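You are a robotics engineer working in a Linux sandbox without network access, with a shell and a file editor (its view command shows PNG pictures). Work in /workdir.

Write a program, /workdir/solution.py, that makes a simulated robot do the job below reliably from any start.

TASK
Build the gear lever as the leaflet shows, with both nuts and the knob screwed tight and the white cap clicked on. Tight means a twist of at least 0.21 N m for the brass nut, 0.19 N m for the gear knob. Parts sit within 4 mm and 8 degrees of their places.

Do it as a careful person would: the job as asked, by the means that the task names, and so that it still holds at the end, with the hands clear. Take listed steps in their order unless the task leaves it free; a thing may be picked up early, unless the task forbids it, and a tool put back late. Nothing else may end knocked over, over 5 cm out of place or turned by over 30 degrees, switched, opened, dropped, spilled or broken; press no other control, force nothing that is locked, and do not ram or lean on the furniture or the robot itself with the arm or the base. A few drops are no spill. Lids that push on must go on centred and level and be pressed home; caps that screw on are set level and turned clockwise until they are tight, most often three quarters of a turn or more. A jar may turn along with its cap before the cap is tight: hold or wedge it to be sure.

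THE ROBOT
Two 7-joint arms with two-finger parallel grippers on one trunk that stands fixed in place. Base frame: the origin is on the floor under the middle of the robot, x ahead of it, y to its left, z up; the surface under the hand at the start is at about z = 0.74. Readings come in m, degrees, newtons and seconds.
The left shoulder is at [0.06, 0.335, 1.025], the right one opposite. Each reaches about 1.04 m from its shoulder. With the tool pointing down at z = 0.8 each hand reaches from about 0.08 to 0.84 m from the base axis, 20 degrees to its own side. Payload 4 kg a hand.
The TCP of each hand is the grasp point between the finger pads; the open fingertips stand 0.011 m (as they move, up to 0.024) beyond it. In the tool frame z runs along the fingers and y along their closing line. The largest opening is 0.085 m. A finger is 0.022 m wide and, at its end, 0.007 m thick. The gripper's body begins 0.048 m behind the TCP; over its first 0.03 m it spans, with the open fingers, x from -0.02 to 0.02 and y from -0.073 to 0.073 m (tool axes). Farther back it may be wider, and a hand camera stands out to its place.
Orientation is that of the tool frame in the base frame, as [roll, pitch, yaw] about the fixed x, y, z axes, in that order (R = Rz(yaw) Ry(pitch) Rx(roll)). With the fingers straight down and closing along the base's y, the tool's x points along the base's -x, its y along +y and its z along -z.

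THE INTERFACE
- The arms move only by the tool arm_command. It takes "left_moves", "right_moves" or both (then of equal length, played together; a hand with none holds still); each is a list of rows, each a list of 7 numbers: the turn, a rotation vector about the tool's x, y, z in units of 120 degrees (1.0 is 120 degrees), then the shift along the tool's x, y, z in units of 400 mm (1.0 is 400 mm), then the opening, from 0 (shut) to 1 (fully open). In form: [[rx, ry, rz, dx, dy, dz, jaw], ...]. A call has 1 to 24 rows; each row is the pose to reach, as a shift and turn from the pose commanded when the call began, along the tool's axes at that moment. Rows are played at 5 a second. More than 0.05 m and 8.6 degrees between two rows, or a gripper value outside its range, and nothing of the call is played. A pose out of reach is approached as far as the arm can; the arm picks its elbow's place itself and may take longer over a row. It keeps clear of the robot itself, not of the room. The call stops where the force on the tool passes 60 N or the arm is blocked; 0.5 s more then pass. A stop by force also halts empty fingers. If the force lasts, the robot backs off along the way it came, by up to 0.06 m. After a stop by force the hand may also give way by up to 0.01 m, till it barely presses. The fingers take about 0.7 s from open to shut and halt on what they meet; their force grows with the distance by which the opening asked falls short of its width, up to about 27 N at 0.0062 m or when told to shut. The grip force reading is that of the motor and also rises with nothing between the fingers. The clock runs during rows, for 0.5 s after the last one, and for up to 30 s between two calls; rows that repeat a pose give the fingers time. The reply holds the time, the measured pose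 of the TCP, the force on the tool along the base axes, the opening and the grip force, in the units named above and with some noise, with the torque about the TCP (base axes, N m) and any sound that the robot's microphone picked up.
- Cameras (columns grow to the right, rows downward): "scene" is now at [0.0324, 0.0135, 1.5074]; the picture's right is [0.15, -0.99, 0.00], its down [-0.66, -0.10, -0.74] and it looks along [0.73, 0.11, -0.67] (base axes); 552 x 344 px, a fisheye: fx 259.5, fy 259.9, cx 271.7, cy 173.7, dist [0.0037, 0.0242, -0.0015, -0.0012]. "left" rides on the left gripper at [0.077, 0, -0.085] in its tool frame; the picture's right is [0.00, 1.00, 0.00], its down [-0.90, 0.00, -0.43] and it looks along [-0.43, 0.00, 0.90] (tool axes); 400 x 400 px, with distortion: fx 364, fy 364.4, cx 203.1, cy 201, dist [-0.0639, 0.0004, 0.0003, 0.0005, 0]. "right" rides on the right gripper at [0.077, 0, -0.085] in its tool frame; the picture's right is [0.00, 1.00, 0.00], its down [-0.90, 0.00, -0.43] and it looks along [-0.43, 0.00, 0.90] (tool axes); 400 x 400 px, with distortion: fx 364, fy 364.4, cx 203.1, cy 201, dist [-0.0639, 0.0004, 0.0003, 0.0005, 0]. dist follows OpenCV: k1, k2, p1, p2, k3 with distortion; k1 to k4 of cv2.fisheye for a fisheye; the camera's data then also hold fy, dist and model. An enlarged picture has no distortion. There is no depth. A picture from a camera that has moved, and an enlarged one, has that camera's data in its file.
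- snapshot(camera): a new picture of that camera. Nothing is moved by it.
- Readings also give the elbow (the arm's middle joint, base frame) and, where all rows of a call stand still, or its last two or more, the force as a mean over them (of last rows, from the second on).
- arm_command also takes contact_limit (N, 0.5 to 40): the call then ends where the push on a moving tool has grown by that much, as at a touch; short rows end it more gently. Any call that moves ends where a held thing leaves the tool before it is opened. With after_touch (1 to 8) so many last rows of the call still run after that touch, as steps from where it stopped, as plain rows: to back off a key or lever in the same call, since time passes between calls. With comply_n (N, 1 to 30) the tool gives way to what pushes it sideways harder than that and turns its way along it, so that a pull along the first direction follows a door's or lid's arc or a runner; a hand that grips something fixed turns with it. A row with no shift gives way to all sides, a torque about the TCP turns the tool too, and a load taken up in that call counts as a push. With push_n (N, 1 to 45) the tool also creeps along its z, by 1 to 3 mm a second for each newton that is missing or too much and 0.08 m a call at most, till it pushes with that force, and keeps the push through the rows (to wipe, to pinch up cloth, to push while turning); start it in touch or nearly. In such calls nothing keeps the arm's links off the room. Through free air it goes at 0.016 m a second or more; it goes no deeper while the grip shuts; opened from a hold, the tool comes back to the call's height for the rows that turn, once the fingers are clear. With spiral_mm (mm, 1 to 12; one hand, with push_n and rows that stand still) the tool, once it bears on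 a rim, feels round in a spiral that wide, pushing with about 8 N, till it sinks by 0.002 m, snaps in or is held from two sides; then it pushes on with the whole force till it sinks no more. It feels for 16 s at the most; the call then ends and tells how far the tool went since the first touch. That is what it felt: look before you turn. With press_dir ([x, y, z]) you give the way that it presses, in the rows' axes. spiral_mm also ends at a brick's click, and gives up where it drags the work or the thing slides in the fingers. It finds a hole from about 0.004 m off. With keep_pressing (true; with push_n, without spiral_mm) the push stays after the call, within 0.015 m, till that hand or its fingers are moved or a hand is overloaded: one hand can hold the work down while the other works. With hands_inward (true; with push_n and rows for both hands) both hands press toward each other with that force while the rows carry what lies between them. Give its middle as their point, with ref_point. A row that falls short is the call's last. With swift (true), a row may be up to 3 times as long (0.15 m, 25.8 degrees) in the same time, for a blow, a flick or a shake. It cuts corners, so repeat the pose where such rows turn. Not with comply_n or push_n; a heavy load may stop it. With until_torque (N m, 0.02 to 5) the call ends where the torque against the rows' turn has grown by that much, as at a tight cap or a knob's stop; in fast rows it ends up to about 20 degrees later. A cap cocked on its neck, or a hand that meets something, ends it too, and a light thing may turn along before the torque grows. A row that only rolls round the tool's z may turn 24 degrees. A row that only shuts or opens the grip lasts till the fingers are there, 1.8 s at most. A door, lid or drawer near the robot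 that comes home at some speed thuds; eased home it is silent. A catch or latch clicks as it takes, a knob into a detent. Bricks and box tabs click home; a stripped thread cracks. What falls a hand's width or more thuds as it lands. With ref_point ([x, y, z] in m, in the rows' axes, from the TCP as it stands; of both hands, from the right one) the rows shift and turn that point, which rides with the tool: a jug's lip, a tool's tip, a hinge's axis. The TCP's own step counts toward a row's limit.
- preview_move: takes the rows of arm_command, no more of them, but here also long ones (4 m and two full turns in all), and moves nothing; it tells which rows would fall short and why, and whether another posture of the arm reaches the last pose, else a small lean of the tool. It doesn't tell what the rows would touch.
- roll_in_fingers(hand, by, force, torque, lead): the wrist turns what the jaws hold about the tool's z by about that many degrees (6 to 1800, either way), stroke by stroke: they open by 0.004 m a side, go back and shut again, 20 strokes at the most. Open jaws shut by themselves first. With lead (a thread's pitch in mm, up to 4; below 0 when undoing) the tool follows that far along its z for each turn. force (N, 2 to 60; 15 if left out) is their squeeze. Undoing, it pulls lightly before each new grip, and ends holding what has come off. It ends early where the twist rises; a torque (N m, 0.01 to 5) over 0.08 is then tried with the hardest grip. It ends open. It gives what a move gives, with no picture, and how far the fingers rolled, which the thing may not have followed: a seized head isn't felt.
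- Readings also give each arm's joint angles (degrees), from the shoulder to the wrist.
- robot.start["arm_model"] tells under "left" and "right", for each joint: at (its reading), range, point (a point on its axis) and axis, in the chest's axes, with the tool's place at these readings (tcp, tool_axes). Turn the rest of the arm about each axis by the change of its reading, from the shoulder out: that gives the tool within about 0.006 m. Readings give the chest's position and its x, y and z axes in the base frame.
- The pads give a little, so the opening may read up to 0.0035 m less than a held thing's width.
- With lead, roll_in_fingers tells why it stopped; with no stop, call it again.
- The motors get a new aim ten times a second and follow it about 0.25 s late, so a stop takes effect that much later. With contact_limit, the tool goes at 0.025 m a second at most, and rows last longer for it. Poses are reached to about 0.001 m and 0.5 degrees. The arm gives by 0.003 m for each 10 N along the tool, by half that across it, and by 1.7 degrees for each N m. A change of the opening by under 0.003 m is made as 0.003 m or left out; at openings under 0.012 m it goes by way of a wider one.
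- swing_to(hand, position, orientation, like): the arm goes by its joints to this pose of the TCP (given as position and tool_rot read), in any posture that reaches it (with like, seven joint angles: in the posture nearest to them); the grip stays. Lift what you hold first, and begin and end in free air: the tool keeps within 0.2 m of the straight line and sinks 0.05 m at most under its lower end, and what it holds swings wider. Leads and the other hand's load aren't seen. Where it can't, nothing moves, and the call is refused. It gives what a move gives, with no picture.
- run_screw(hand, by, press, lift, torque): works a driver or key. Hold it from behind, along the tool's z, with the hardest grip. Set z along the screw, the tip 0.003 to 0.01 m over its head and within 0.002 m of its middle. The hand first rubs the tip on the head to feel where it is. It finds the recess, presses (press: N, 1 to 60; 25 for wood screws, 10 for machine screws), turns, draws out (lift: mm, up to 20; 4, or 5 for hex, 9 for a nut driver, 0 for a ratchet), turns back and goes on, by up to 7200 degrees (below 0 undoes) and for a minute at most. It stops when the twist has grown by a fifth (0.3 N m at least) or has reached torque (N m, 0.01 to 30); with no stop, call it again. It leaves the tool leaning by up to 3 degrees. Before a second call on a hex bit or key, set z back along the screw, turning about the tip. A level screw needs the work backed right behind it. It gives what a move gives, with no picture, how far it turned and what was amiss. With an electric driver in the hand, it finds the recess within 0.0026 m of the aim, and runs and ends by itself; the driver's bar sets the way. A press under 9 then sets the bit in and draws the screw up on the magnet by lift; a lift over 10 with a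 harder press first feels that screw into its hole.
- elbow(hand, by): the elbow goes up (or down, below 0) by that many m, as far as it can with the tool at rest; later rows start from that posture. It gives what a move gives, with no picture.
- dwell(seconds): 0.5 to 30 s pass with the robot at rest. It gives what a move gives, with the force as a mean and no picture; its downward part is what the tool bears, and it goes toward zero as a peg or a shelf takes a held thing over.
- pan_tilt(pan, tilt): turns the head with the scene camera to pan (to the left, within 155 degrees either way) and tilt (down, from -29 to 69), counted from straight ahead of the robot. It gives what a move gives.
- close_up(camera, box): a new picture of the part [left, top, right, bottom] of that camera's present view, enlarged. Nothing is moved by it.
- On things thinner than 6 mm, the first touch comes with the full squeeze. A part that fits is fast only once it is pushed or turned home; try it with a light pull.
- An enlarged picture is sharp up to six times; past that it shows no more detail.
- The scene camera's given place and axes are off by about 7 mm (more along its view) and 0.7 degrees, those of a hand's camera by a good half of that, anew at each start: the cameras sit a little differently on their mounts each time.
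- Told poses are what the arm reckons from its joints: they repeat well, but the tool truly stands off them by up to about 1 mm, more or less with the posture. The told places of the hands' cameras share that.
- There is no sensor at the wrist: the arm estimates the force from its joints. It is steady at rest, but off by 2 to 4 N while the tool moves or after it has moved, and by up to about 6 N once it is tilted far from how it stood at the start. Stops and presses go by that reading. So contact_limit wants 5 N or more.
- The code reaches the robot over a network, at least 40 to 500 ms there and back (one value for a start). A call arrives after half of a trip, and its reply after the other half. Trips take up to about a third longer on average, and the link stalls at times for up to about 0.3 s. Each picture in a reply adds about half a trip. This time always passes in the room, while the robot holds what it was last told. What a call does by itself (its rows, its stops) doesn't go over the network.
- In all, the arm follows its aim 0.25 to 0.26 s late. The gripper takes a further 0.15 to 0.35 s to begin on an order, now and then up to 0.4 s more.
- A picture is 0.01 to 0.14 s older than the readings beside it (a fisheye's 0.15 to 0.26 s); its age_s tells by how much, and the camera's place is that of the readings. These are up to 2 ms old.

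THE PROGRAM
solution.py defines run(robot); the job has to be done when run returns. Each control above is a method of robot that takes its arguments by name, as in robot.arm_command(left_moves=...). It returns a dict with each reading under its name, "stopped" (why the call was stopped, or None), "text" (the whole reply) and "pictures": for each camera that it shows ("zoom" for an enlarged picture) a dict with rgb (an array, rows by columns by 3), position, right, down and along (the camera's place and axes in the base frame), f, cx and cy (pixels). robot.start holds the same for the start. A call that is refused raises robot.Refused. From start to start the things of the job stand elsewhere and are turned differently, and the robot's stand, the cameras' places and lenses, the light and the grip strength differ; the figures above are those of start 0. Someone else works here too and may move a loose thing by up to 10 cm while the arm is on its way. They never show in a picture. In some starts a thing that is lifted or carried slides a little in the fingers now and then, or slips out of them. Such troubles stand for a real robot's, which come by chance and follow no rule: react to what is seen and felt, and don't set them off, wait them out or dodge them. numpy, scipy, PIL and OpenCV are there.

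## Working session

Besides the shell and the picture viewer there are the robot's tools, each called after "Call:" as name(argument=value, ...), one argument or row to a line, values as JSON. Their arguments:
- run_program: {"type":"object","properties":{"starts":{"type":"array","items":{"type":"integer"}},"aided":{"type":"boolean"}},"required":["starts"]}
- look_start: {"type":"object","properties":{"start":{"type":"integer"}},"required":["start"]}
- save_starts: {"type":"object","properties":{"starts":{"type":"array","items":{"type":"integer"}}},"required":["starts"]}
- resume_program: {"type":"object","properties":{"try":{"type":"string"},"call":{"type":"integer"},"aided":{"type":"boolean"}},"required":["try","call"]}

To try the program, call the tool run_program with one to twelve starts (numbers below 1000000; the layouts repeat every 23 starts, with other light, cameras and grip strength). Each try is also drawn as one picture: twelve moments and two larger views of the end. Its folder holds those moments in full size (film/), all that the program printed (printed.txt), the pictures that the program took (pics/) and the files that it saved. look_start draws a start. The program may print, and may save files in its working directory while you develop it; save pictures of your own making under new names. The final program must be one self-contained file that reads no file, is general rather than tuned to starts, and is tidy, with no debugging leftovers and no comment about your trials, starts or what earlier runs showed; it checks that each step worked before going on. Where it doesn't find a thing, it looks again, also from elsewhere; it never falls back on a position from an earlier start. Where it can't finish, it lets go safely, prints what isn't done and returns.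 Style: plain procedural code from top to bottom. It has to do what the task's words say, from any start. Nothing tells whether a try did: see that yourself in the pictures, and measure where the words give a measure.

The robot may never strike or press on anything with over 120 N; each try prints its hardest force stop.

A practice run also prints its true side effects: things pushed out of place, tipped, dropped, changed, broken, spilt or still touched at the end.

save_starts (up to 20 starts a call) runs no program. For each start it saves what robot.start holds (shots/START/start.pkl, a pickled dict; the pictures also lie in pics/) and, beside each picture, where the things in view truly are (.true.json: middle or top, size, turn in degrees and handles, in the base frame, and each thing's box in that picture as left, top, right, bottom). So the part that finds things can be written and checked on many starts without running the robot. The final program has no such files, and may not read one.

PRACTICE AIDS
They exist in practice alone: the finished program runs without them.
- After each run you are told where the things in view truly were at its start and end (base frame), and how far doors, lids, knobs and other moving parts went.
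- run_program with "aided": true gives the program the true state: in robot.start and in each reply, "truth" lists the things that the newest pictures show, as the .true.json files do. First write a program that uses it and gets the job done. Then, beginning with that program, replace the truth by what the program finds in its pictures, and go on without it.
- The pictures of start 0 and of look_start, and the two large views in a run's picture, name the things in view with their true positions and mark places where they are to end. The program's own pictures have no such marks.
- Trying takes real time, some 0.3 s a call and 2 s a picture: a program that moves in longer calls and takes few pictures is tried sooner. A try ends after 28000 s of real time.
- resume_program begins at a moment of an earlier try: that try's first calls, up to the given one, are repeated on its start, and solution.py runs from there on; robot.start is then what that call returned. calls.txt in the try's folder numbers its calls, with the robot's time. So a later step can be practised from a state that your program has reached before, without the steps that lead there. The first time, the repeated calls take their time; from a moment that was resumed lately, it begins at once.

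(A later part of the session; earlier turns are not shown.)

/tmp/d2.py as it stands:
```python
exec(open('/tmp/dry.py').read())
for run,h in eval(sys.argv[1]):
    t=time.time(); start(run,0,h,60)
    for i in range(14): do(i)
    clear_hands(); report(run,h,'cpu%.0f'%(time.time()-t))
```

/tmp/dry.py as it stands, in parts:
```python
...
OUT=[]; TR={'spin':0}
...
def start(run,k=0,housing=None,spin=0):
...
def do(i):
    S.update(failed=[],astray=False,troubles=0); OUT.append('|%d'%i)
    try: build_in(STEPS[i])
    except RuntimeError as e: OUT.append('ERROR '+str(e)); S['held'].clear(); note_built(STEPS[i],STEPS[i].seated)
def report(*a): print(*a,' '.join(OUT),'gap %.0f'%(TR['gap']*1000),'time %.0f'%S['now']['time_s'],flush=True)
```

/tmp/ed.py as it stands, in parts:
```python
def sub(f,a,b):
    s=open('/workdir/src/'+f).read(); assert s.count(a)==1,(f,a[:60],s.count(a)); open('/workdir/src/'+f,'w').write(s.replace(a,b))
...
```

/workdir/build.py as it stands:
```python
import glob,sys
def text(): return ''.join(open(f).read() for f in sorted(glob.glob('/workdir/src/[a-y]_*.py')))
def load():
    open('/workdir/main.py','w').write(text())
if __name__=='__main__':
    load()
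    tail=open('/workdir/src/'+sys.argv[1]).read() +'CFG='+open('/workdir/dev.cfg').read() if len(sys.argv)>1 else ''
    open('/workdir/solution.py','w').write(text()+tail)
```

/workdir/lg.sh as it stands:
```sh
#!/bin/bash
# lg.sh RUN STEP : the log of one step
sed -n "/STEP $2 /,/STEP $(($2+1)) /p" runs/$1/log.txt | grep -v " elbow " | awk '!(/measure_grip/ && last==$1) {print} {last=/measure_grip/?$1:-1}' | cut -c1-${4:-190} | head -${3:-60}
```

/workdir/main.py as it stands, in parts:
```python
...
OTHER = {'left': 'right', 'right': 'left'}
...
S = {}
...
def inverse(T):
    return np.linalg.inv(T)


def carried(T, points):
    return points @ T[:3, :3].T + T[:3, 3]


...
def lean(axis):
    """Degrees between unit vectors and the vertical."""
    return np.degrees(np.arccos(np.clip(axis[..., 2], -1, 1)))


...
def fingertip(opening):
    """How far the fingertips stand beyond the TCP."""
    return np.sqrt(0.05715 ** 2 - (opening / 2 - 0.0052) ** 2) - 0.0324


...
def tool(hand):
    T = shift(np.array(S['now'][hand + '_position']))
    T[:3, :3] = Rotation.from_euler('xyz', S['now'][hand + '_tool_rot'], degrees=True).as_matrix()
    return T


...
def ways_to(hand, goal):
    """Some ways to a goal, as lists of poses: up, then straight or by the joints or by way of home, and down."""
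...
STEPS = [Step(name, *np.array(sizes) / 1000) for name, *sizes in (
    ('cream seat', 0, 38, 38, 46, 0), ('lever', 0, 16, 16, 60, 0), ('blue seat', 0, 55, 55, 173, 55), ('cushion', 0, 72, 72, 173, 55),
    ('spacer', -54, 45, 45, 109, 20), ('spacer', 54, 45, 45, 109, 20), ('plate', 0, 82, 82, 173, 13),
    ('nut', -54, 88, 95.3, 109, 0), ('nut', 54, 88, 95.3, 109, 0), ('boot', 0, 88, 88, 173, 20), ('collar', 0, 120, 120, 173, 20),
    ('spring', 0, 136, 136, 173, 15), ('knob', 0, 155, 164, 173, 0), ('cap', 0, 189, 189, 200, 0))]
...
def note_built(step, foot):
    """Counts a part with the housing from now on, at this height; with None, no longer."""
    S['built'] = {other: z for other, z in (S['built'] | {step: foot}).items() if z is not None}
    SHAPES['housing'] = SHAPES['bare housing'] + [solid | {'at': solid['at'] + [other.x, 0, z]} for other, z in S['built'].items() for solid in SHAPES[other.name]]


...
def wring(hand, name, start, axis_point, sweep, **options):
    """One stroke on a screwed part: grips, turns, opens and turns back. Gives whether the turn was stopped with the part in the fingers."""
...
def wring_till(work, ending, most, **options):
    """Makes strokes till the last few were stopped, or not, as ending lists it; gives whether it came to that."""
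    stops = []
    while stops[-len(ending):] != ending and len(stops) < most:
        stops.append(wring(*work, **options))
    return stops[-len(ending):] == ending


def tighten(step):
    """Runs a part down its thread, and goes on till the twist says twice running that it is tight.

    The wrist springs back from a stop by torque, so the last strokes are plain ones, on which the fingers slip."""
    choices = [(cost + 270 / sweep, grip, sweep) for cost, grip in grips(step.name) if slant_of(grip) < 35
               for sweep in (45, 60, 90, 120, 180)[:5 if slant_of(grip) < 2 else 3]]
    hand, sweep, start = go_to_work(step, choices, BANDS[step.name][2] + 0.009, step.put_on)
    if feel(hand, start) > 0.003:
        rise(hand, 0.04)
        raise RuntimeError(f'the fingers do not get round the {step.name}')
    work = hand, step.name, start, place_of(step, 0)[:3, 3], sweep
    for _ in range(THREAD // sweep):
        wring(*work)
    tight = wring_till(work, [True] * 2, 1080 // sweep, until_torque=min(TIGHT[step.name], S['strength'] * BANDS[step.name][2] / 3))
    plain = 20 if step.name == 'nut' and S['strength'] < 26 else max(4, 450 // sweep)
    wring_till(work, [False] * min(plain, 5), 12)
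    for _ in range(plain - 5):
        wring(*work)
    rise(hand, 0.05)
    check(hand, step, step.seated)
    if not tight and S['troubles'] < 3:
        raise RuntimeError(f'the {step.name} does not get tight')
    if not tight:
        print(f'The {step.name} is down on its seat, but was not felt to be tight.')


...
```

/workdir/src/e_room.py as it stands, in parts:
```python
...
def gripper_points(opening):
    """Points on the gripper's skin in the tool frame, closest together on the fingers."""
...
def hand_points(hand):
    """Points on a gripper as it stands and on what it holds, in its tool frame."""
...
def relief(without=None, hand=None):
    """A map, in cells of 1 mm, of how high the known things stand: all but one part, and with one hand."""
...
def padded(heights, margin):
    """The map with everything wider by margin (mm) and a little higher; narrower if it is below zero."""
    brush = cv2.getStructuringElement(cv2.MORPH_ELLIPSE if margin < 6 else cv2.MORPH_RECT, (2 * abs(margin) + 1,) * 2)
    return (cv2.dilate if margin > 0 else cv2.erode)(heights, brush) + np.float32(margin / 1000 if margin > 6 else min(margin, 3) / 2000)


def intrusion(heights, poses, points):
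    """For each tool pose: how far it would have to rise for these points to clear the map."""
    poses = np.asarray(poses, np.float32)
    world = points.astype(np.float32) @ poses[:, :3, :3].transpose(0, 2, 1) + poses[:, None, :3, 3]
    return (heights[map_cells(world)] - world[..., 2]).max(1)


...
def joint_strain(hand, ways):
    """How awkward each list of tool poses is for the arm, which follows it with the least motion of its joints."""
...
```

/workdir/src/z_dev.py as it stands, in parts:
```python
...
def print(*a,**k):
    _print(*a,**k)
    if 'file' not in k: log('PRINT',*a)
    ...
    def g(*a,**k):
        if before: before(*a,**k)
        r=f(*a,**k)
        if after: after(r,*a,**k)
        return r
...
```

```bash
cd /workdir; ./lg.sh 027_start14 11 30 170 | grep -v measure_grip; echo; ./lg.sh 027_start17 4 20 170 | grep -v measure_grip;  ./lg.sh 027_start17 5 20 170 | grep -v measure_grip; echo; ./lg.sh 027_start18 9 40 170; grep -h "twists" runs/027_start1[24578]/log.txt | cut -c1-20,150-700 | awk '{n=NF; s=""; for(i=(n>11?n-11:3);i<=n;i++) s=s" "$i; print $1,s}'; grep -h "took nut" runs/027*/log.txt
```

```text
 782 1267 STEP 11 spring cpu 276
 791 1284   fit133 refind spring 0.65 3 views at [568 -340 759] moved [-1 -3 -8] tilt 0.0
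 791 1284  take right spring slant 0 lean 0 tip 3.0 clearance 9
 793 1291   fit134 take spring 0.11 moved [0.5 -0.7 0.0] [-0.1 -0.1  0. ] tilt 0.1
 793 1291 PRINT Trouble: the spring is no longer where it was.
 802 1308   fit135 refind spring 0.18 3 views at [585 -336 764] moved [17 4 5] tilt 61.8
 807 1331     swing_to right {}  [] [500.5 -249.6 1040.2] [0.6, -0.8, 0.1]
 814 1342   fit136 refind spring 0.16 6 views at [585 -335 764] moved [-0 1 0] tilt 62.5
 828 1376   fit137 fallen spring 4 []
 828 1376  search
 872 1417 stock ['housing', 'second board', 'first board', 'tray', 'leaflet', 'shirts'] [('knob', '[800 -295 760]'), ('cap', '[612 -336 757]'), ('spring', '[592 -286 759]
 882 1456   fit138 refind spring 0.64 3 views at [593 -285 759] moved [1 1 0] tilt 0.0
 882 1456  take right spring slant 0 lean 0 tip 3.0 clearance 9
 885 1465   fit139 take spring 0.52 moved [-0.8 -0.1 0.0] [-0.  -0.4 -0. ] tilt 0.4
 890 1472   feel short 0.0 dz 0.7
 891 1473   took spring w 16.8 26.8 [0.0, -0.6, -0.6]
 893 1474  seating right 2.1
 896 1477   fit146 find_housing housing 0.52 moved [0.3 -0.7 -0.0] [-0. -0.  0.] 
 897 1477   fit147 aim lever 0.55 moved [-0.2 0.6 0.0] [ 0.3  0.1 -0. ] tilt 0.3
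 901 1484   feel short 0.0 dz 0.2
 901 1484   lowered True foot [0.2 -0.2 -0.8] [0.5, 0.1, 0.5]
 904 1487   fit148 shows spring 0.50 moved [0.3 0.4 -0.4] [-1.   0.2 -0. ] tilt 1.0
 904 1487 STEP 12 knob cpu 333

 237  376 STEP 4 spacer cpu 155
 247  396   fit57 refind spacer 0.64 3 views at [595 154 768] moved [1 0 -1] tilt 0.0
 247  396  take right spacer slant 8 lean 8 tip 6.7 clearance 9
 251  411   fit58 take spacer 0.64 moved [-1.4 1.9 -0.2] [0.4 0.  0.1] tilt 0.4
 256  418   feel short 0.0 dz -0.5
 257  419   took spacer w 15.9 26.9 [-1.4, -0.3, 0.1]
 259  420  seating right 4.0
 262  425   fit68 find_housing housing 0.57 moved [-0.8 1.2 -0.1] [ 0.   0.  -0.1] 
 268  434     arm_command right {'contact_limit': 10} stopped in row 4 (right hand): the force on the tool changed by as much as was asked; the commanded pose now lies on
 268  434   feel short 61.6 dz 61.5
 269  442     arm_command right {'push_n': 10, 'spiral_mm': 4} stopped in row 2 (right hand): it sank and bears again, or is held from two sides; the commanded pose is no
 270  443   feel short 0.0 dz 2.1
 270  443   lowered True foot [2.1 -3.5 1.2] [-4.0, -0.9, 1.4]
 273  446   fit69 shows spacer 0.73 moved [0.2 1.0 -0.0] [0.3 0.  0. ] tilt 0.3
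 273  446 STEP 5 spacer cpu 163
 273  446 STEP 5 spacer cpu 163
 281  461   fit70 refind spacer 0.60 3 views at [752 133 749] moved [-0 1 4] tilt 90.0
 281  461  take right spacer slant 45 lean 45 tip 14.1 clearance 9
 285  476   fit71 take spacer 0.06 moved [-0.0 -0.1 0.0] [ 0.1 -0.   0.1] tilt 90.0
 285  476 PRINT Trouble: the spacer is no longer where it was.
 293  496   fit72 refind spacer 0.26 3 views at [770 120 748] moved [18 -12 -1] tilt 84.7
 297  519     swing_to left {}  [] [500.2 249.9 1040.2] [-0.3, 1.5, 1.6]
 303  533   fit73 refind spacer 0.26 6 views at [771 118 746] moved [1 -2 -1] tilt 83.7
 313  559   fit74 fallen spacer 4 []
 321  584   fit75 refind spacer 0.26 3 views at [770 126 747] moved [-1 8 1] tilt 90.0
 325  604     swing_to left {}  [] [500.5 249.8 1039.7] [-0.3, 1.5, 1.9]
 331  617   fit76 refind spacer 0.25 6 views at [770 118 747] moved [0 -8 -0] tilt 87.2
 331  617  search
 372  646 stock ['housing', 'first board', 'second board', 'tray', 'leaflet', 'shirts'] [('collar', '[519 -290 758]'), ('plate', '[693 234 768]'), ('knob', '[688 -252 769
 379  691   fit77 refind spacer 0.62 3 views at [747 37 749] moved [0 0 -0] tilt 89.9
 379  691  take right spacer slant 120 lean 30 tip 12.7 clearance 4
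 382  704   fit78 take spacer 0.64 moved [-1.5 1.7 -0.9] [ 0.1 -0.  -0.1] tilt 89.9
 387  710   feel short 0.0 dz -1.2
 388  712   took spacer w 15.9 27.1 [-2.3, -1.0, -1.2]

 888 1788 STEP 9 boot cpu 247
 897 1807   fit164 refind boot 0.43 3 views at [715 -281 763] moved [-0 -0 1] tilt 17.8
 905 1829   fit165 refind boot 0.44 6 views at [715 -281 763] moved [0 0 -0] tilt 18.1
 905 1829  take right boot slant 8 lean 11 tip 1.0 clearance 9
 908 1843   fit166 take boot 0.44 moved [-0.4 -0.2 0.1] [-0.3 -0.7 -0.1] tilt 18.9
 913 1851   feel short 0.0 dz -0.3
 914 1853   took boot w 41.2 20.8 [1.5, -2.0, 2.3]
 916 1855   fit167 measure_grip boot 0.25 moved [0.2 0.1 -0.0] [0.1 0.1 0.3] tilt 18.9
 916 1855  seating right 2.3
 918 1859   fit168 measure_grip boot 0.24 moved [-0.3 0.3 0.0] [0.  0.  0.2] tilt 0.2
 919 1859   fit169 find_housing housing 0.58 moved [0.7 0.7 0.1] [-0.1  0.   0.6] 
 920 1859   fit170 aim lever 0.46 moved [0.3 0.1 0.0] [ 0.  -0.1  0. ] tilt 0.1
 926 1872     arm_command right {'contact_limit': 10} stopped in row 15 (right hand): the force on the tool changed by as much as was asked; the commanded pose now lies o
 926 1872   feel short 13.8 dz 13.8
 927 1890     arm_command right {'push_n': 10, 'spiral_mm': 4}  [] [604.2 -124.7 859.8] [3.6, 4.5, 5.6]
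 928 1891   feel short 0.0 dz -3.3
 928 1891   lowered True foot [-2.6 4.0 9.5] [2.9, 5.3, 1.9]
 931 1895   fit171 shows boot 0.23 moved [1.1 0.5 -0.8] [-0.9  2.3 -0.1] tilt 2.5
 939 1914   fit172 shows boot 0.13 moved [0.3 -1.0 0.5] [ 0.1  2.  -0.4] tilt 2.0
 939 1914 PRINT Trouble: the boot does not show in its place.
 939 1914  push_down
 942 1926   fit173 find_housing housing 0.49 moved [-0.0 0.1 -0.0] [0. 0. 0.] 
 944 1930   work right sweep 0 lean 0 [ 17.1  41.2  -9.   59.5   6.1  79.5 114.9]
 945 1934   feel short 0.0 dz 0.5
 955 1956   fit174 shows boot 0.41 moved [0.7 0.0 0.1] [ 0.7 -0.9 -0.2] tilt 1.2
 955 1956 STEP 10 collar cpu 268
553  90/0.10 90/0.01 90/0.09 90/-0.08 89/0.27 ?*12/-0.03 ?*12/-0.16 90/0.06 90/0.14 90/0.17 89/0.32 90/0.23
698  90/0.01 90/-0.09 90/-0.08 90/-0.14 89/0.11 ?*3/-0.09 ?*4/-0.12 90/0.08 90/0.12 90/0.23 90/0.11 90/0.13
910  twists 12 180/0.18 180/0.01 180/0.19 180/0.02
559  90/-0.09 90/-0.02 90/-0.03 90/0.01 90/0.01 ?*48/-0.02 ?*32/-0.13 90/-0.04 90/0.06 90/-0.05 90/0.02 90/0.32
718  91/0.01 90/0.03 ?90/-0.03 ?*19/-0.27 ?90/0.26 ?*33/-0.13 ?*33/0.07 90/0.12 90/0.24 90/0.07 90/0.21 90/-0.11
1011  twists 1-0.20 180/0.37 180/0.31 180/0.42 180/0.17
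626  90/0.15 90/0.14 90/0.19 90/0.13 90/0.20 90/0.06 90/0.36 90/0.14 90/0.21 90/0.26 90/0.24 90/0.20
862  90/0.16 90/0.17 90/-0.08 90/0.06 90/0.22 90/0.13 90/-0.02 90/-0.01 90/0.12 90/0.27 90/0.00 90/0.11
1088  twists 13 ?*16/-0.10 180/0.27 179/0.41 180/0.21 179/0.35
603  90/-0.17 90/-0.03 90/-0.10 90/-0.01 90/0.17 ?*2/-0.10 ?*11/-0.26 90/0.14 90/0.09 90/0.16 90/0.06 89/0.28
743  90/-0.05 90/-0.09 90/0.13 90/0.15 90/0.14 ?*25/-0.12 ?*9/-0.06 90/0.18 90/0.10 90/0.10 90/0.18 90/0.14
957  twists 1.38 180/0.21 179/0.36 179/0.21 180/0.21
708  90/0.12 90/0.12 90/0.22 90/0.24 89/0.23 90/0.17 90/0.06 90/0.12 90/-0.01 90/-0.04 90/0.18 90/0.19
887  90/-0.06 90/0.09 90/-0.08 90/0.03 90/0.22 90/0.05 90/-0.07 90/0.10 90/0.05 90/0.15 90/0.03 90/0.23
1141  twists 1/-0.13 180/0.11 180/0.17 180/0.32 180/0.26
 434  849   took nut w 28.1 28.5 [-2.1, -0.9, 2.2]
 570 1104   took nut w 27.6 28.6 [-3.7, -0.5, 1.2]
 419  674   took nut w 28.0 27.3 [0.4, -0.5, -0.8]
 578  942   took nut w 28.0 26.5 [-1.2, 0.5, 1.4]
 433  747   took nut w 28.1 22.9 [-0.4, 0.0, 1.8]
 663 1150   took nut w 28.1 23.3 [1.1, 0.5, 0.5]
 356  590   took nut w 27.5 31.1 [-0.8, -1.8, 0.2]
 513  865   took nut w 28.1 31.0 [0.1, -0.5, 1.1]
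 470  843   took nut w 28.1 27.0 [-2.4, 0.2, -2.1]
 620 1074   took nut w 28.1 26.8 [-2.3, 0.4, -1.2]
 520 1064   took nut w 28.0 20.9 [-0.4, -0.5, 0.9]
 724 1453   took nut w 27.7 20.4 [0.5, 0.0, -0.4]
```

```bash
cd /workdir && cat > /tmp/d3.py <<'E'
exec(open('/tmp/dry.py').read())
for n in (136,144):
    start('027_start16',11)
    D=pickle.load(open('runs/027_start16/fits/%03d.pkl'%n,'rb'))
    S['parts']=[p for p in S['parts'] if p[0]!='spring']+[('spring',D['found'][0])]
    _t=main.take
    def tk(h,n,p,g,c,w):
        OUT.append('ends%s lean%.0f cl%.0f low%.1f'%(((carried(inverse(g),np.array([[0,0,0],[0,0,0.018]]))-[0,0,fingertip(0.017)])*1000)[:,::2].round().tolist(),lean(-(p@g)[:3,2]),c*1000,carried(p@g,gripper_points(0.017))[:,2].min()*1000-740)); _t(h,n,p,g,c,w)
    main.take=tk
    do(11); report(n); main.take=_t
E
python3 /tmp/d3.py
```

```text
136 |11 ends[[3.0, 5.0], [-10.0, -8.0]] lean43 cl9 low2.7 TAKE-l45 s113 DOWN ends[[-0.0, 0.0], [-0.0, -18.0]] lean0 cl9 low2.9 TAKE-r0 s4 gap 238 time 69
144 |11 ends[[13.0, -2.0], [-5.0, -2.0]] lean15 cl5 low2.7 TAKE-r90 s125 DOWN l:look_round t31 l:look_round t16 ends[[-3.0, 5.0], [10.0, -8.0]] lean45 cl4 low0.7 TAKE-r45 s114 DOWN ends[[-0.0, 0.0], [0.0, -18.0]] lean0 cl9 low2.9 TAKE-r0 s4 gap 254 time 107
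```

```bash
cd /workdir && cat > /tmp/e3.py <<'E'
exec(open('/tmp/ed.py').read())
sub('i_job.py', """    The wrist springs back from a stop by torque, so the last strokes are plain ones, on which the fingers slip.\"\"\"""",
"""    The wrist springs back from a stop by torque, so the last strokes are plain ones, on which the fingers slip.
    Each of these takes the part a little farther, so a weak grip makes more of them on the slim nuts.\"\"\"""")
sub('i_job.py', """    plain = 20 if step.name == 'nut' and S['strength'] < 26 else max(4, 450 // sweep)
    wring_till(work, [False] * min(plain, 5), 12)
    for _ in range(plain - 5):
        wring(*work)
""", """    wring_till(work, [False] * 4, 12)
    for _ in range(16 if step.name == 'nut' and S['strength'] < 26 else 450 // sweep - 4):
        wring(*work)
""")
E
python3 /tmp/e3.py && python3 build.py z_dev.py && python3 /tmp/d2.py "[('027_start16',None)]" && python3 -m pyflakes main.py; cat src/c_vision.py src/d_search.py
```

```text
027_start16 None cpu28 |0 TAKE-l0 s0 |1 TAKE-l105 s229 TAKE-r0 s2 s2 |2 TAKE-l7 s5 |3 TAKE-l0 s4 |4 TAKE-l7 s6 |5 TAKE-l0 s0 |6 TAKE-l8 s5 |7 TAKE-r8 s4 WORK-r90/0 |8 TAKE-r0 s0 WORK-l90/0 |9 TAKE-r0 s3 |10 TAKE-r0 s2 |11 TAKE-r90 s125 DOWN TAKE-l45 s114 DOWN TAKE-r0 s4 |12 TAKE-r75 s132 r:hand_over t63 NEAR2 l:take t200 TAKE-l8 s3 WORK-r180/0 |13 TAKE-r8 s4 WORK-l0/12 gap 172 time 652


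# ---------------------------------------------------------------- pictures and edge fitting

def told_camera(picture):
    T = shift(np.array(picture['position']))
    T[:3, :3] = Rotation.from_matrix(np.array([picture['right'], picture['down'], picture['along']]).T).as_matrix()
    return T


def camera(view):
    """The pose of a view's camera, corrected by the calibration of its mount."""
    fix = S['mount'][view['hand']]
    return view['told'] @ shift(fix[:3]) @ turn(np.degrees(fix[3:]))


def project(view, points):
    local = carried(inverse(camera(view)), points)
    return view['centre'] + view['f'] * local[..., :2] / np.maximum(local[..., 2:], 1e-3)


def in_picture(view, pixels):
    return ((pixels > 3) & (pixels < np.array(view['rgb'].shape[1::-1]) - 4)).all(-1)


def sample(image, pixels):
    flat = pixels.reshape(-1, pixels.shape[-2], 2).astype(np.float32)
    return cv2.remap(image, flat, None, cv2.INTER_LINEAR).reshape(pixels.shape[:-1] + image.shape[2:])


def behind_grippers(view, points):
    """Which points the grippers hide in a view."""
    hidden = np.zeros(len(points), bool)
    for tool, opening in view['grippers']:
        middle, half = gripper_boxes(opening)
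        middle, half = np.r_[middle[:5], middle[:4] * [1, -1, 1]], np.r_[half[:5], half[:4]] + [0.0005, 0, 0.0005]
        eye = carried(inverse(tool), camera(view)[:3, 3])
        ray = carried(inverse(tool), points)[:, None] - eye + 1e-9
        near, far = (middle - eye) / ray - half / np.abs(ray), (middle - eye) / ray + half / np.abs(ray)
        hidden |= (np.maximum(near.max(2), 0) < np.minimum(far.min(2), 1)).any(1)
    return hidden


def explained(view):
    """A view's mask of the pixels that are put down to a known large thing (1) or part (2)."""
    if 'explained' not in view:
        view['explained'] = np.zeros(view['rgb'].shape[:2], np.uint8)
    return view['explained']


def gradients(view):
    if 'slopes' not in view:
        smooth = cv2.GaussianBlur(np.log(cv2.GaussianBlur(view['rgb'].astype(np.float32), (0, 0), 0.7) + 45), (0, 0), 0.7)
        view['slopes'] = [cv2.Sobel(smooth, cv2.CV_32F, 1 - k, k, scale=0.125) for k in (0, 1)]
    return view['slopes']


def seen_contours(view, solids, pose, thin, others=()):
    """The contour points of a shape that a view shows, in the base frame."""
    points, runs, rims = contours(solids, carried(inverse(pose), camera(view)[:3, 3]), thin, others)
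    points, runs = carried(pose, points), runs @ pose[:3, :3].T
    pixels = project(view, points)
    keep = in_picture(view, pixels) & ~behind_grippers(view, points)
    return points[keep], runs[keep], rims[keep]


def edge_matches(view, points, runs, reach):
    """Pairs contour points with the nearest picture edge across them.

    Gives the direction across, the edge's offset along it in m, and the trust in each pair."""
    eye = camera(view)
    pixels = project(view, points)
    across = unit(np.cross(runs, points - eye[:3, 3]))
    normal = unit((across @ eye[:3, :3])[:, :2])
    scale = ((project(view, points + 1e-4 * across) - pixels) * normal).sum(1) / 1e-4
    width = max(reach * np.median(scale), 0.8)
    steps = np.arange(-np.ceil(2.5 * width) - 1, np.ceil(2.5 * width) + 2)
    gx, gy = (sample(g, pixels[:, None] + steps[:, None] * normal[:, None]) for g in gradients(view))
    nx, ny = normal[:, 0, None, None], normal[:, 1, None, None]
    strong = np.sqrt(((gx * nx + gy * ny) ** 2).sum(2))
    aslant = ((gx * ny - gy * nx) ** 2).sum(2)[:, 1:-1]
    before, here, after = strong[:, :-2], strong[:, 1:-1], strong[:, 2:]
    peak = (here > before) & (here >= after)
    where = steps[1:-1] + np.where(peak, 0.5 * (before - after) / np.minimum(before - 2 * here + after, -1e-9), 0)
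    trust = peak * here ** 2 / (here ** 2 + 6 * aslant + 0.02 ** 2) * np.exp(-0.5 * (where / width) ** 2)
    best = np.arange(len(points)), trust.argmax(1)
    return across, where[best] / scale, trust[best]


def fit(solids, pose, views, loose, reach=2.0, frame=np.eye(4), pivot=(0, 0, 0), others=(), mount=None, finest=0.3):
    """Moves a shape till its contours lie on the views' edges; gives the pose and how well they agree.

    loose: how far (mm, degrees) its pivot may shift and turn along and about the axes of frame.
    reach, finest: how far (mm) edges are sought at first and at last. others: solids in its own frame that may hide it.
    mount: a hand whose camera mount is corrected along with it."""
    first = pose = pose @ shift(pivot)
    spread = np.r_[np.array(loose[:3]) / 1000, np.radians(loose[3:]), [0.005, 0.005, 0.008], [0.008] * 3]
    axes = np.kron(np.diag([1.0, 1, 0, 0]), frame[:3, :3].T) + np.diag([0.0] * 6 + [1.0] * 6)
    stiffness = axes.T @ np.diag(spread ** -2.0) @ axes
    while True:
        gone = np.r_[(pose - first)[:3, 3], np.radians(turn_vector(pose @ inverse(first))), S['mount'].get(mount, np.zeros(6))]
        H, g, agreed, counted = stiffness.copy(), -stiffness @ gone, 0.0, 10.0
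        for view in views:
            points, runs, rims = seen_contours(view, solids, pose @ inverse(shift(pivot)), 2 if reach > 0.5 else 1, others)
            if len(points) < 5:
                continue
            across, offset, trust = edge_matches(view, points, runs, reach / 1000)
            column, row = project(view, points).astype(int).T
            own = explained(view)[row, column] == 0
            trust *= own
            J = np.c_[across, np.cross(points - pose[:3, 3], across), np.zeros((len(points), 6))]
            if view['hand'] == mount:
                eye = camera(view)
                J[:, 6:] = -np.c_[across @ eye[:3, :3], np.cross(points - eye[:3, 3], across) @ eye[:3, :3]]
            weight = trust / (0.0005 + reach / 1000) ** 2
            H += J.T @ (J * weight[:, None])
            g += J.T @ (weight * offset)
            agreed += trust @ (0.3 + 0.7 * rims)
            counted += (0.3 + 0.7 * rims) @ (0.4 + 0.6 * own)
        step = np.linalg.solve(H, g)
        pose = placed(turn(np.degrees(step[3:6])) @ pose, pose[:3, 3] + step[:3])
        if mount:
            S['mount'][mount] = S['mount'][mount] + step[6:]
        if reach <= finest:
            return pose @ inverse(shift(pivot)), agreed / counted
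        reach = max(finest, reach * 0.75)


# ---------------------------------------------------------------- finding things

# The colour of each thing, and the share of it that shows this colour at least. Steel mirrors the rest.
COLOURS = {'housing': ('blue', 0.3), 'first board': ('yellow', 0.5), 'second board': ('yellow', 0.5),
           'tray': ('pale', 0.3), 'shirts': ('blue', 0.7), 'leaflet': ('pale', 0.5),
           'blue seat': ('blue', 0.7), 'collar': ('red', 0.7), 'boot': ('black', 0.8), 'knob': ('black', 0.7),
           'cushion': ('black', 0.7), 'cap': ('pale', 0.7), 'cream seat': ('pale', 0.4), 'lever': ('steel', 0.3),
           'plate': ('warm', 0.5), 'nut': ('warm', 0.7), 'spacer': ('steel', 0.2), 'spring': ('warm', 0.6)}
FIXTURES = ('housing', 'first board', 'second board', 'tray', 'shirts', 'leaflet')
SUPPORTS = FIXTURES[:3]
# Parts whose spin about their axis matters, and parts that go in either way up.
KEYED = ('lever', 'plate')
TWO_WAY = ('cushion', 'spacer', 'spring')


def colour_gains(views):
    """The channel gains that undo a camera's colour cast, from the boards: the yellowest large area."""
    pixels = np.concatenate([cv2.blur(view['rgb'], (8, 8))[::8, ::8].reshape(-1, 3) for view in views]) + 1.0
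    ratios = pixels / pixels[:, 1:2]
    ratios = ratios[(ratios[:, 2] < 0.8) & (pixels[:, 1] > 50)]
    if len(ratios) < 100:
        return np.ones(3)
    warmth = np.log(ratios[:, 0] * ratios[:, 2])
    return np.array([1.11, 1.0, 0.6]) / np.median(ratios[np.abs(warmth - np.percentile(warmth, 8)) < 0.04], 0)


def colour_mask(view, colour):
    if 'colours' not in view:
        r, g, b = np.moveaxis(np.log(cv2.blur(view['rgb'], (3, 3)) * np.float32(S['gains'][view['hand']]) + 12), 2, 0)
        red, blue, light = r - g, b - g, g - np.percentile(g[::4, ::4], 70)
        grey = (np.abs(red) < 0.15) & (blue > -0.24) & (blue < 0.15)
        view['colours'] = {'yellow': (np.abs(red - 0.1) < 0.06) & (np.abs(blue + 0.46) < 0.07), 'blue': blue - red > 0.28,
                           'red': (red > 0.45) & (blue > -0.25), 'black': grey & (light < -0.55), 'steel': grey,
                           'pale': grey & (light > -1.0), 'warm': (blue < -0.2) & (red < 0.55)}
    return view['colours'][colour]


def flesh(name):
    """Some points spread through a thing, where its colour is to be seen."""
    if ('flesh', name) not in S:
        solids = SHAPES[name][:1]
        skin = skin_of(solids)
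        points = np.random.default_rng(0).uniform(skin.min(0), skin.max(0), (2000, 3))
        S['flesh', name] = points[depth(solids, points) < -0.0003][:40]
    return S['flesh', name]


def colour_share(colour, points, views):
    """How many of these points have the colour in the views, as a share of those that show clear of large things."""
    seen = [np.zeros(0)]
    for view in views:
        pixels = project(view, points)
        column, row = pixels[in_picture(view, pixels) & ~behind_grippers(view, points)].astype(int).T
        mark = explained(view)[row, column]
        seen.append((colour_mask(view, colour)[row, column] & (mark == 0))[mark != 1])
    seen = np.concatenate(seen)
    return seen.sum() / max(len(seen), 5)


def colour_match(name, pose, views):
    """From 0 to 1: how far a thing at this pose has its colour in the views; a large one, just up to its outline."""
    colour, share = COLOURS[name]
    if name not in FIXTURES:
        return min(1.0, colour_share(colour, carried(pose, flesh(name)), views) / share)
    edges = SHAPES[name][0]['edges']
    point, _, _, outward = np.moveaxis(edges[edges[:, 2, 2] > 0.5], 1, 0)
    inside, outside = (colour_share(colour, carried(pose, point + way * outward), views) for way in (-0.012, 0.02))
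    return max(0.0, inside - outside)


def silhouette(view, colour):
    """A view that shows only the large areas of one colour."""
    mask = cv2.morphologyEx(cv2.medianBlur(colour_mask(view, colour) * np.uint8(60), 7), cv2.MORPH_OPEN, np.ones((15, 15)))
    return {key: view[key] for key in ('hand', 'f', 'centre', 'told', 'grippers', 'distance')} | {'rgb': np.dstack([mask] * 3)}


def edge_maps(view, slack):
    """The picture in cells of slack (m): how strong an edge runs near each cell, for eight directions."""
    if ('maps', slack) not in view:
        gx, gy = gradients(view)
        xx, yy, xy = (gx * gx).sum(2), (gy * gy).sum(2), (gx * gy).sum(2)
        strength, angle = (xx + yy) / (xx + yy + 0.03 ** 2), np.arctan2(2 * xy, xx - yy)
        strength *= explained(view) == 0
        cell = max(1, round(0.6 * slack * view['f'] / view['distance']))
        brush = np.ones((2 * cell + 1,) * 2, np.uint8)
        maps = np.array([cv2.dilate(strength * np.maximum(0, np.cos(angle - k * np.pi / 4)), brush)[cell // 2::cell, cell // 2::cell]
                         for k in range(8)])
        maps = np.maximum(maps - 0.6 * np.sort(maps, 0)[2], np.float32(0.25) * (explained(view)[cell // 2::cell, cell // 2::cell] == 1))
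        view['maps', slack] = cell, np.pad(maps, ((0, 0), (1, 1), (1, 1)))
    return view['maps', slack]


def templates(name, attitudes, sight):
    """For each attitude, 64 contour points and their directions as seen along sight."""
    is_round = name not in FIXTURES and name != 'plate'
    points, runs = [], []
    for T in attitudes:
        x, y, z = sight @ T[:3, :3]
        polar = round(np.degrees(np.arccos(np.clip(z, -1, 1))) / 6) * 6 if is_round else 180 * int(z < 0)
        if (name, polar) not in S:
            eye = turn('y', polar)[:3, 2] * (0.35 if is_round else 3.0) + middle_of(name)
            point, run, rim = contours(SHAPES[name] if name == 'plate' else SHAPES[name][:1], eye)
            weight = np.cumsum(0.3 + 0.7 * rim)
            chosen = np.searchsorted(weight, (np.arange(64) + 0.5) / 64 * weight[-1])
            S[name, polar] = point[chosen], run[chosen]
        c, s = unit(np.array([x + 1e-9, y])) if is_round else (1, 0)
        axes = T[:3, :3] @ [[c, -s, 0], [s, c, 0], [0, 0, 1]]
        points.append(S[name, polar][0] @ axes.T + T[:3, 3])
        runs.append(S[name, polar][1] @ axes.T)
    return np.array(points), np.array(runs)


def match(name, attitudes, spots, views, slack):
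    """How well the thing's contours meet edges, for each of some neighbouring spots and each attitude."""
    total, count = np.zeros((len(spots), len(attitudes)), np.float32), np.full((len(spots), 1), 20)
    middle = spots.mean(0)
    for view in views:
        eye = camera(view)
        shown = (in_picture(view, project(view, spots)) & ~behind_grippers(view, spots)) | (name in FIXTURES)
        if not shown.any():
            continue
        points, runs = templates(name, attitudes, unit(eye[:3, 3] - middle))
        normal = np.cross(runs, points + middle - eye[:3, 3]) @ eye[:3, :3]
        cell, maps = edge_maps(view, slack)
        height, width = maps.shape[1:]
        layer = (np.round(np.arctan2(normal[..., 1], normal[..., 0]) * 8 / np.pi).astype(np.int32) % 8) * (height * width)
        offsets = np.moveaxis(points @ eye[:3, :3], 2, 0).astype(np.float32)
        scale, (left, top) = np.float32(view['f'] / cell), np.float32((view['centre'] + 0.5) / cell + 1)
        for i, (x, y, z) in zip(np.flatnonzero(shown), carried(inverse(eye), spots[shown]).astype(np.float32)):
            zoom = scale / np.maximum(offsets[2] + z, 0.01)
            column = np.clip((offsets[0] + x) * zoom + left, 0, width - 1).astype(np.int32)
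            row = np.clip((offsets[1] + y) * zoom + top, 0, height - 1).astype(np.int32)
            total[i] += maps.take(layer + row * width + column).sum(1)
        count[shown] += 64
    return total / (200 if name in FIXTURES else count)


def resting(name, tilts):
    """The attitudes in which a part may lie with these tilts, each over the origin."""
    attitudes = []
    for tilt in tilts:
        steps = 120 if name == 'lever' and tilt else max(1, round(18 * np.sin(np.radians(tilt)) ** 0.6))
        turns = [turn('z', a) @ turn('y', tilt) for a in np.arange(steps) * 360 / steps]
        if name == 'plate':
            turns = [turn('z', a) @ turn(axis, tilt) for a in range(0, 360 if tilt else 180, 5) for axis in ('xy' if tilt else 'x')]
        for T in turns:
            T = T @ shift(-middle_of(name))
            foot = carried(T, skin_of(SHAPES[name])[::3])[:, 2].min()
            lifts = (0.0, 0.008) if tilt == 0 else (-0.002,) if name == 'plate' else (-0.005, 0.001)
            attitudes += [shift(0, 0, lift - foot) @ T for lift in lifts]
    return attitudes


def likely_spots(name, spots, views):
    """Those spots round which some view shows enough of the thing's colour and of edges."""
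    colour, share = COLOURS[name]
    radius = np.linalg.norm(flesh(name)[:, :2], axis=1).mean() + 0.004
    likely = np.zeros(len(spots), bool)
    for view in views:
        size = (int(2 * radius * view['f'] / view['distance']) + 1,) * 2
        edges = (sum((g * g).sum(2) for g in gradients(view)) > 0.03 ** 2) & (explained(view) == 0)
        good = cv2.blur(colour_mask(view, colour) * np.where(explained(view) == 0, 1, np.float32(0.3 * share)), size) > 0.4 * share
        good &= cv2.blur(edges.astype(np.float32), (int(1.3 * size[0]),) * 2) > 0.03
        pixels = project(view, spots + UP * 0.01)
        seen = in_picture(view, pixels)
        seen[seen] = good[pixels[seen, 1].astype(int), pixels[seen, 0].astype(int)]
        seen[seen] = ~behind_grippers(view, spots[seen])
        likely |= seen
    return spots[likely]


def guesses(name, attitudes, spots, views, slack, many):
    """The best distinct poses of a coarse search over spots and attitudes."""
    if len(spots) == 0:
        return []
    tiles = np.unique((spots[:, :2] - spots[:, :2].min(0)) // (40 * slack), axis=0, return_inverse=True)[1].ravel()
    scores = np.zeros((len(spots), len(attitudes)), np.float32)
    for tile in np.unique(tiles):
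        scores[tiles == tile] = match(name, attitudes, spots[tiles == tile], views, slack)
    axes = np.array(attitudes)[:, :3, 0 if name in FIXTURES or name == 'plate' else 2]
    poses = []
    while len(poses) < many and scores.max() > 0.05:
        i, k = np.unravel_index(scores.argmax(), scores.shape)
        poses.append(shift(spots[i]) @ attitudes[k])
        scores[np.ix_(np.linalg.norm(spots - spots[i], axis=1) < 5 * slack, axes @ axes[k] > 0.85)] = 0
    return poses


def find_fixture(names, views):
    """Which of these large things, all of one outline, shows best where nothing is known yet: name, pose, score."""
    name, spots = names[0], grid((0.4, -0.9), (1.0, 0.9), 0.01)
    for other, pose in S['fixtures'].items():
        spots = spots[depth(SHAPES[other][:1], carried(inverse(pose), spots)) > 0.06]
    if name == 'shirts':
        spots = spots[spots[:, 1] < right_wall() + 0.22]
    tilt = turn('x', 60 if name == 'leaflet' else 0)
    yaws = range(0, 180, 4) if name == 'housing' or 'board' in name else range(-110, -69, 4)
    best = None, 0.0
    for source in (views, [silhouette(view, COLOURS[name][0]) for view in views]):
        for guess in guesses(name, [turn('z', yaw) @ tilt for yaw in yaws], spots, source, 0.007, 5):
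            pose, _ = fit(SHAPES[name][:1], guess, source, (30, 30, 0.1, 0.01, 0.01, 10), 10.0, finest=3.0)
            if colour_match(name, pose, views) > 0.2:
                pose, score = fit(SHAPES[name][:None if name == 'housing' else 1], pose, views, (9, 9, 0.1, 0.01, 0.01, 3), 4.0, finest=0.6)
                best = max(best, (pose, score * colour_match(name, pose, views)), key=lambda found: found[1])
    pose, score = best
    if name == 'leaflet' and score:
        # The lines between its pictures can pass for its ends.
        pose = max((pose @ shift(x, 0, 0) for x in np.arange(-0.2, 0.2, 0.005)), key=lambda slid: colour_match(name, slid, views))
    if 'board' in name and score:
        choices = [(other, pose @ turn('z', yaw)) for other in names for yaw in range(0, 360, 90)]
        name, pose = max(choices, key=lambda c: fit(SHAPES[c[0]][1:], c[1], views, (3, 3, 0.1, 0.01, 0.01, 1))[1])
        pose, _ = fit(SHAPES[name], pose, views, (5, 5, 0.1, 0.01, 0.01, 2), 4.0)
    return name, pose, score


def find_fixtures(kinds, views):
    """Finds those of these large things that are not known yet."""
    for kind in kinds:
        names = [name for name in FIXTURES if kind in name and name not in S['fixtures']]
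        name, pose, score = find_fixture(names, views) if names else (None, None, 0.0)
        if score > 0.06:
            S['fixtures'][name] = pose


def sunk(name, pose, things):
    """The share of a part that would lie inside the table or these (name, pose) things; the tray's rim overhangs."""
    points = carried(pose, flesh(name))
    inside = points[:, 2] < TABLE - 0.003
    for other, place in things:
        inside |= depth(SHAPES[other], carried(inverse(place), points)) < (-0.012 if other == 'tray' else -0.0015)
    return inside.mean()


def judged(name, guess, views, reach=2.5):
    """Fits a part from a guess; gives how well it shows and its pose."""
    solids = SHAPES[name][:1] if name == 'lever' else SHAPES[name]
    pose, score = fit(solids, guess, views, (6, 6, 5, 15, 15, 15), reach, pivot=middle_of(name))
    return score * colour_match(name, pose, views) * max(0.0, 1 - 4 * sunk(name, pose, S['fixtures'].items())), pose


def explain(views, name, pose, margin=0.003):
    """Marks the pixels that a known thing accounts for: their edges count for nothing else."""
    for view in views:
        mask, mark = explained(view), 1 if name in FIXTURES else 2
        width = round(margin * view['f'] / view['distance'])
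        for solid in SHAPES[name][:1 if name == 'leaflet' else None]:
            pixels = np.clip(project(view, carried(pose, solid['edges'][:, 0] + solid['at'])), -3000, 3000).astype(np.int32)
            hull = cv2.convexHull(pixels)
            cv2.polylines(mask, [hull], True, mark, 2 * width + 1)
            if name not in SUPPORTS or solid is not SHAPES[name][0]:
                cv2.fillConvexPoly(mask, hull, mark)
        view.pop(('maps', 0.002), None)


def candidates(name, spots, views, many):
    """Poses over these spots at which a part may lie."""
    likely, poses = likely_spots(name, spots, views), []
    if name != 'lever':
        poses += guesses(name, resting(name, (0,)), likely, views, 0.002, many)
    elif 'first board' in S['fixtures']:
        socket = S['fixtures']['first board'] @ shift(-0.08, 0.074, 0.01)
        poses += [socket] * int((np.linalg.norm(spots - socket[:3, 3], axis=1) < 0.02).any())
    tilts = {'lever': (95,), 'plate': (17,), 'spacer': (70, 90), 'spring': (30, 60, 90), 'cushion': (20, 40, 65)}
    return poses + guesses(name, resting(name, tilts.get(name, (20, 40, 65, 90, 115, 135, 155, 180))), likely, views, 0.002, many)


def free_spots(low, high):
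    """Spots of the table, the boards and the housing's base between two corners, but not beyond the tray or the shirts."""
    spots = grid(low, high, 0.003)
    for name, pose in S['fixtures'].items():
        near = depth(SHAPES[name][:2 if name == 'leaflet' else 1], carried(inverse(pose), spots + UP * 0.005)) < 0.002
        spots[near, 2] = TABLE + 0.01
        spots = spots[~near | (name in SUPPORTS)]
        if name in ('tray', 'shirts'):
            spots = spots[(pose[1, 3] - spots[:, 1]) * pose[1, 3] > 0]
    return spots


def find_parts(wanted, spots, views):
    """A list of (name, pose) for those of the wanted parts that show. Small ones are sought in what large ones leave."""
    found = []
    for group in (('blue seat', 'collar', 'plate', 'lever'), ('boot', 'knob', 'cushion', 'cream seat'), ('cap', 'nut'), ('spacer',), ('spring',)):
        offers = [(*judged(name, guess, views), name) for name in group if name in wanted
                  for guess in candidates(name, spots, views, 4 + 4 * wanted.count(name))]
        for score, pose, name in sorted(offers, key=lambda offer: -offer[0]):
            if score > 0.1 and [other for other, _ in found].count(name) < wanted.count(name) and colour_match(name, pose, views) > 0.6:
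                found.append((name, pose))
                explain(views, name, pose, 0.0015)
    return found


def fallen(name, views):
    """The likeliest poses of a part on or against the housing, whose own contours, like other parts, count for nothing."""
    housing, heights = S['fixtures']['housing'], relief()
    for other, pose in S['parts']:
        if other != name:
            explain(views, other, pose, 0.0015)
    for view in views:
        for pixel in project(view, seen_contours(view, SHAPES['housing'], housing, 1)[0]).round().astype(int):
            cv2.circle(explained(view), pixel.tolist(), 2, 1, -1)
    slack, extent = (0.004, 70) if name in KEYED else (0.0025, 14)
    spots = carried(housing, np.concatenate([grid((-0.13, -0.1), (0.13, 0.1), 1.5 * slack, z) for z in np.arange(0, 0.2, 1.5 * slack)]))
    spots = spots[(spots[:, 2] > padded(heights, -extent)[map_cells(spots)]) & (spots[:, 2] < padded(heights, 12)[map_cells(spots)])]
    tilts = {'lever': range(8, 130, 8), 'plate': (0, 17, 35, 53, 71, 89)}.get(name, range(0, 91 if name in TWO_WAY else 181, 22))
    poses = guesses(name, resting(name, tilts)[::4 if name == 'lever' else 2], spots if name in KEYED else likely_spots(name, spots, views), views, slack, 16)
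    offers = sorted((judged(name, pose, views, 1500 * slack) for pose in poses), key=lambda offer: -offer[0])
    return [pose for score, pose in offers[:1] if score > 0.15]
python3.13: No module named pyflakes
```

```bash
cd /workdir && cat > /tmp/d4.py <<'E'
exec(open('/tmp/dry.py').read())
from scipy.spatial import cKDTree
_fr=main.route
def rr(h,g):
    t,p=_fr(h,g); o=OTHER[h]
    if t>20:
        T=cKDTree(carried(tool(o),hand_points(o))); d=[T.query(carried(q,hand_points(h)))[0].min() for q in p]
        print(h,'trouble',t,'n',len(p),'d',(np.array(d)*1000).round().astype(int)[-14:]); print(' other',tool(o)[:3].round(2).tolist()); print(' goal',g[:3].round(2).tolist())
        near=padded(relief(hand=o),4); print((intrusion(near,p,hand_points(h))*1000).round()[-14:])
        ways=ways_to(h,g); print(joint_strain(h,ways).round(), [int((intrusion(near,w,hand_points(h))>0).sum()) for w in ways])
    return t,p
main.route=rr
start('027_start16',11); note_built(STEPS[11],0.136); do(12); report()
E
python3 /tmp/d4.py
```

```text
right trouble 62.570420871949985 n 20 d [597 582 568 555 544 527 508 490 469 449 430 411 393 377]
 other [[0.94, 0.34, 0.0, 0.42], [0.34, -0.94, -0.0, 0.46], [0.0, 0.0, -1.0, 1.02]]
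 goal [[-0.13, 0.87, -0.48, 0.45], [0.22, 0.5, 0.84, -0.01], [0.97, -0.0, -0.26, 0.96]]
[-164. -171. -177. -165. -170. -177. -181. -187. -188. -189. -190. -191.
 -188. -184.]
[83. 92. 54. 63. 72. 55. 62. 70. 57. 61. 66. 61. 62. 68. 57. 55. 62. 44.] [0, 0, 0, 0, 0, 0, 0, 0, 0, 0, 0, 0, 0, 0, 0, 0, 0, 0]
left trouble 205.16032293598374 n 22 d [223 208 193 179 166 145 123 100  78  59  47  37  16   2]
 other [[-0.13, 0.87, -0.48, 0.45], [0.22, 0.5, 0.84, -0.01], [0.97, -0.0, -0.26, 0.96]]
 goal [[-0.86, -0.5, -0.11, 0.45], [-0.5, 0.87, -0.07, 0.0], [0.13, 0.0, -0.99, 1.03]]
[-268. -268. -268. -268. -269. -269. -269. -270. -156. -160. -137.  -40.
  -32.   19.]
[ 5.  6. 14.  5.  6. 14.  7.  7. 19.  8.  8. 22. 11. 11. 21. 34. 50. 39.] [1, 1, 1, 1, 1, 1, 1, 1, 1, 1, 1, 1, 1, 1, 1, 1, 1, 1]
|12 TAKE-r75 s132 r:reach_for t63 NEAR2 l:reach_for t205 TAKE-l8 s3 WORK-r180/0 gap 172 time 67
```

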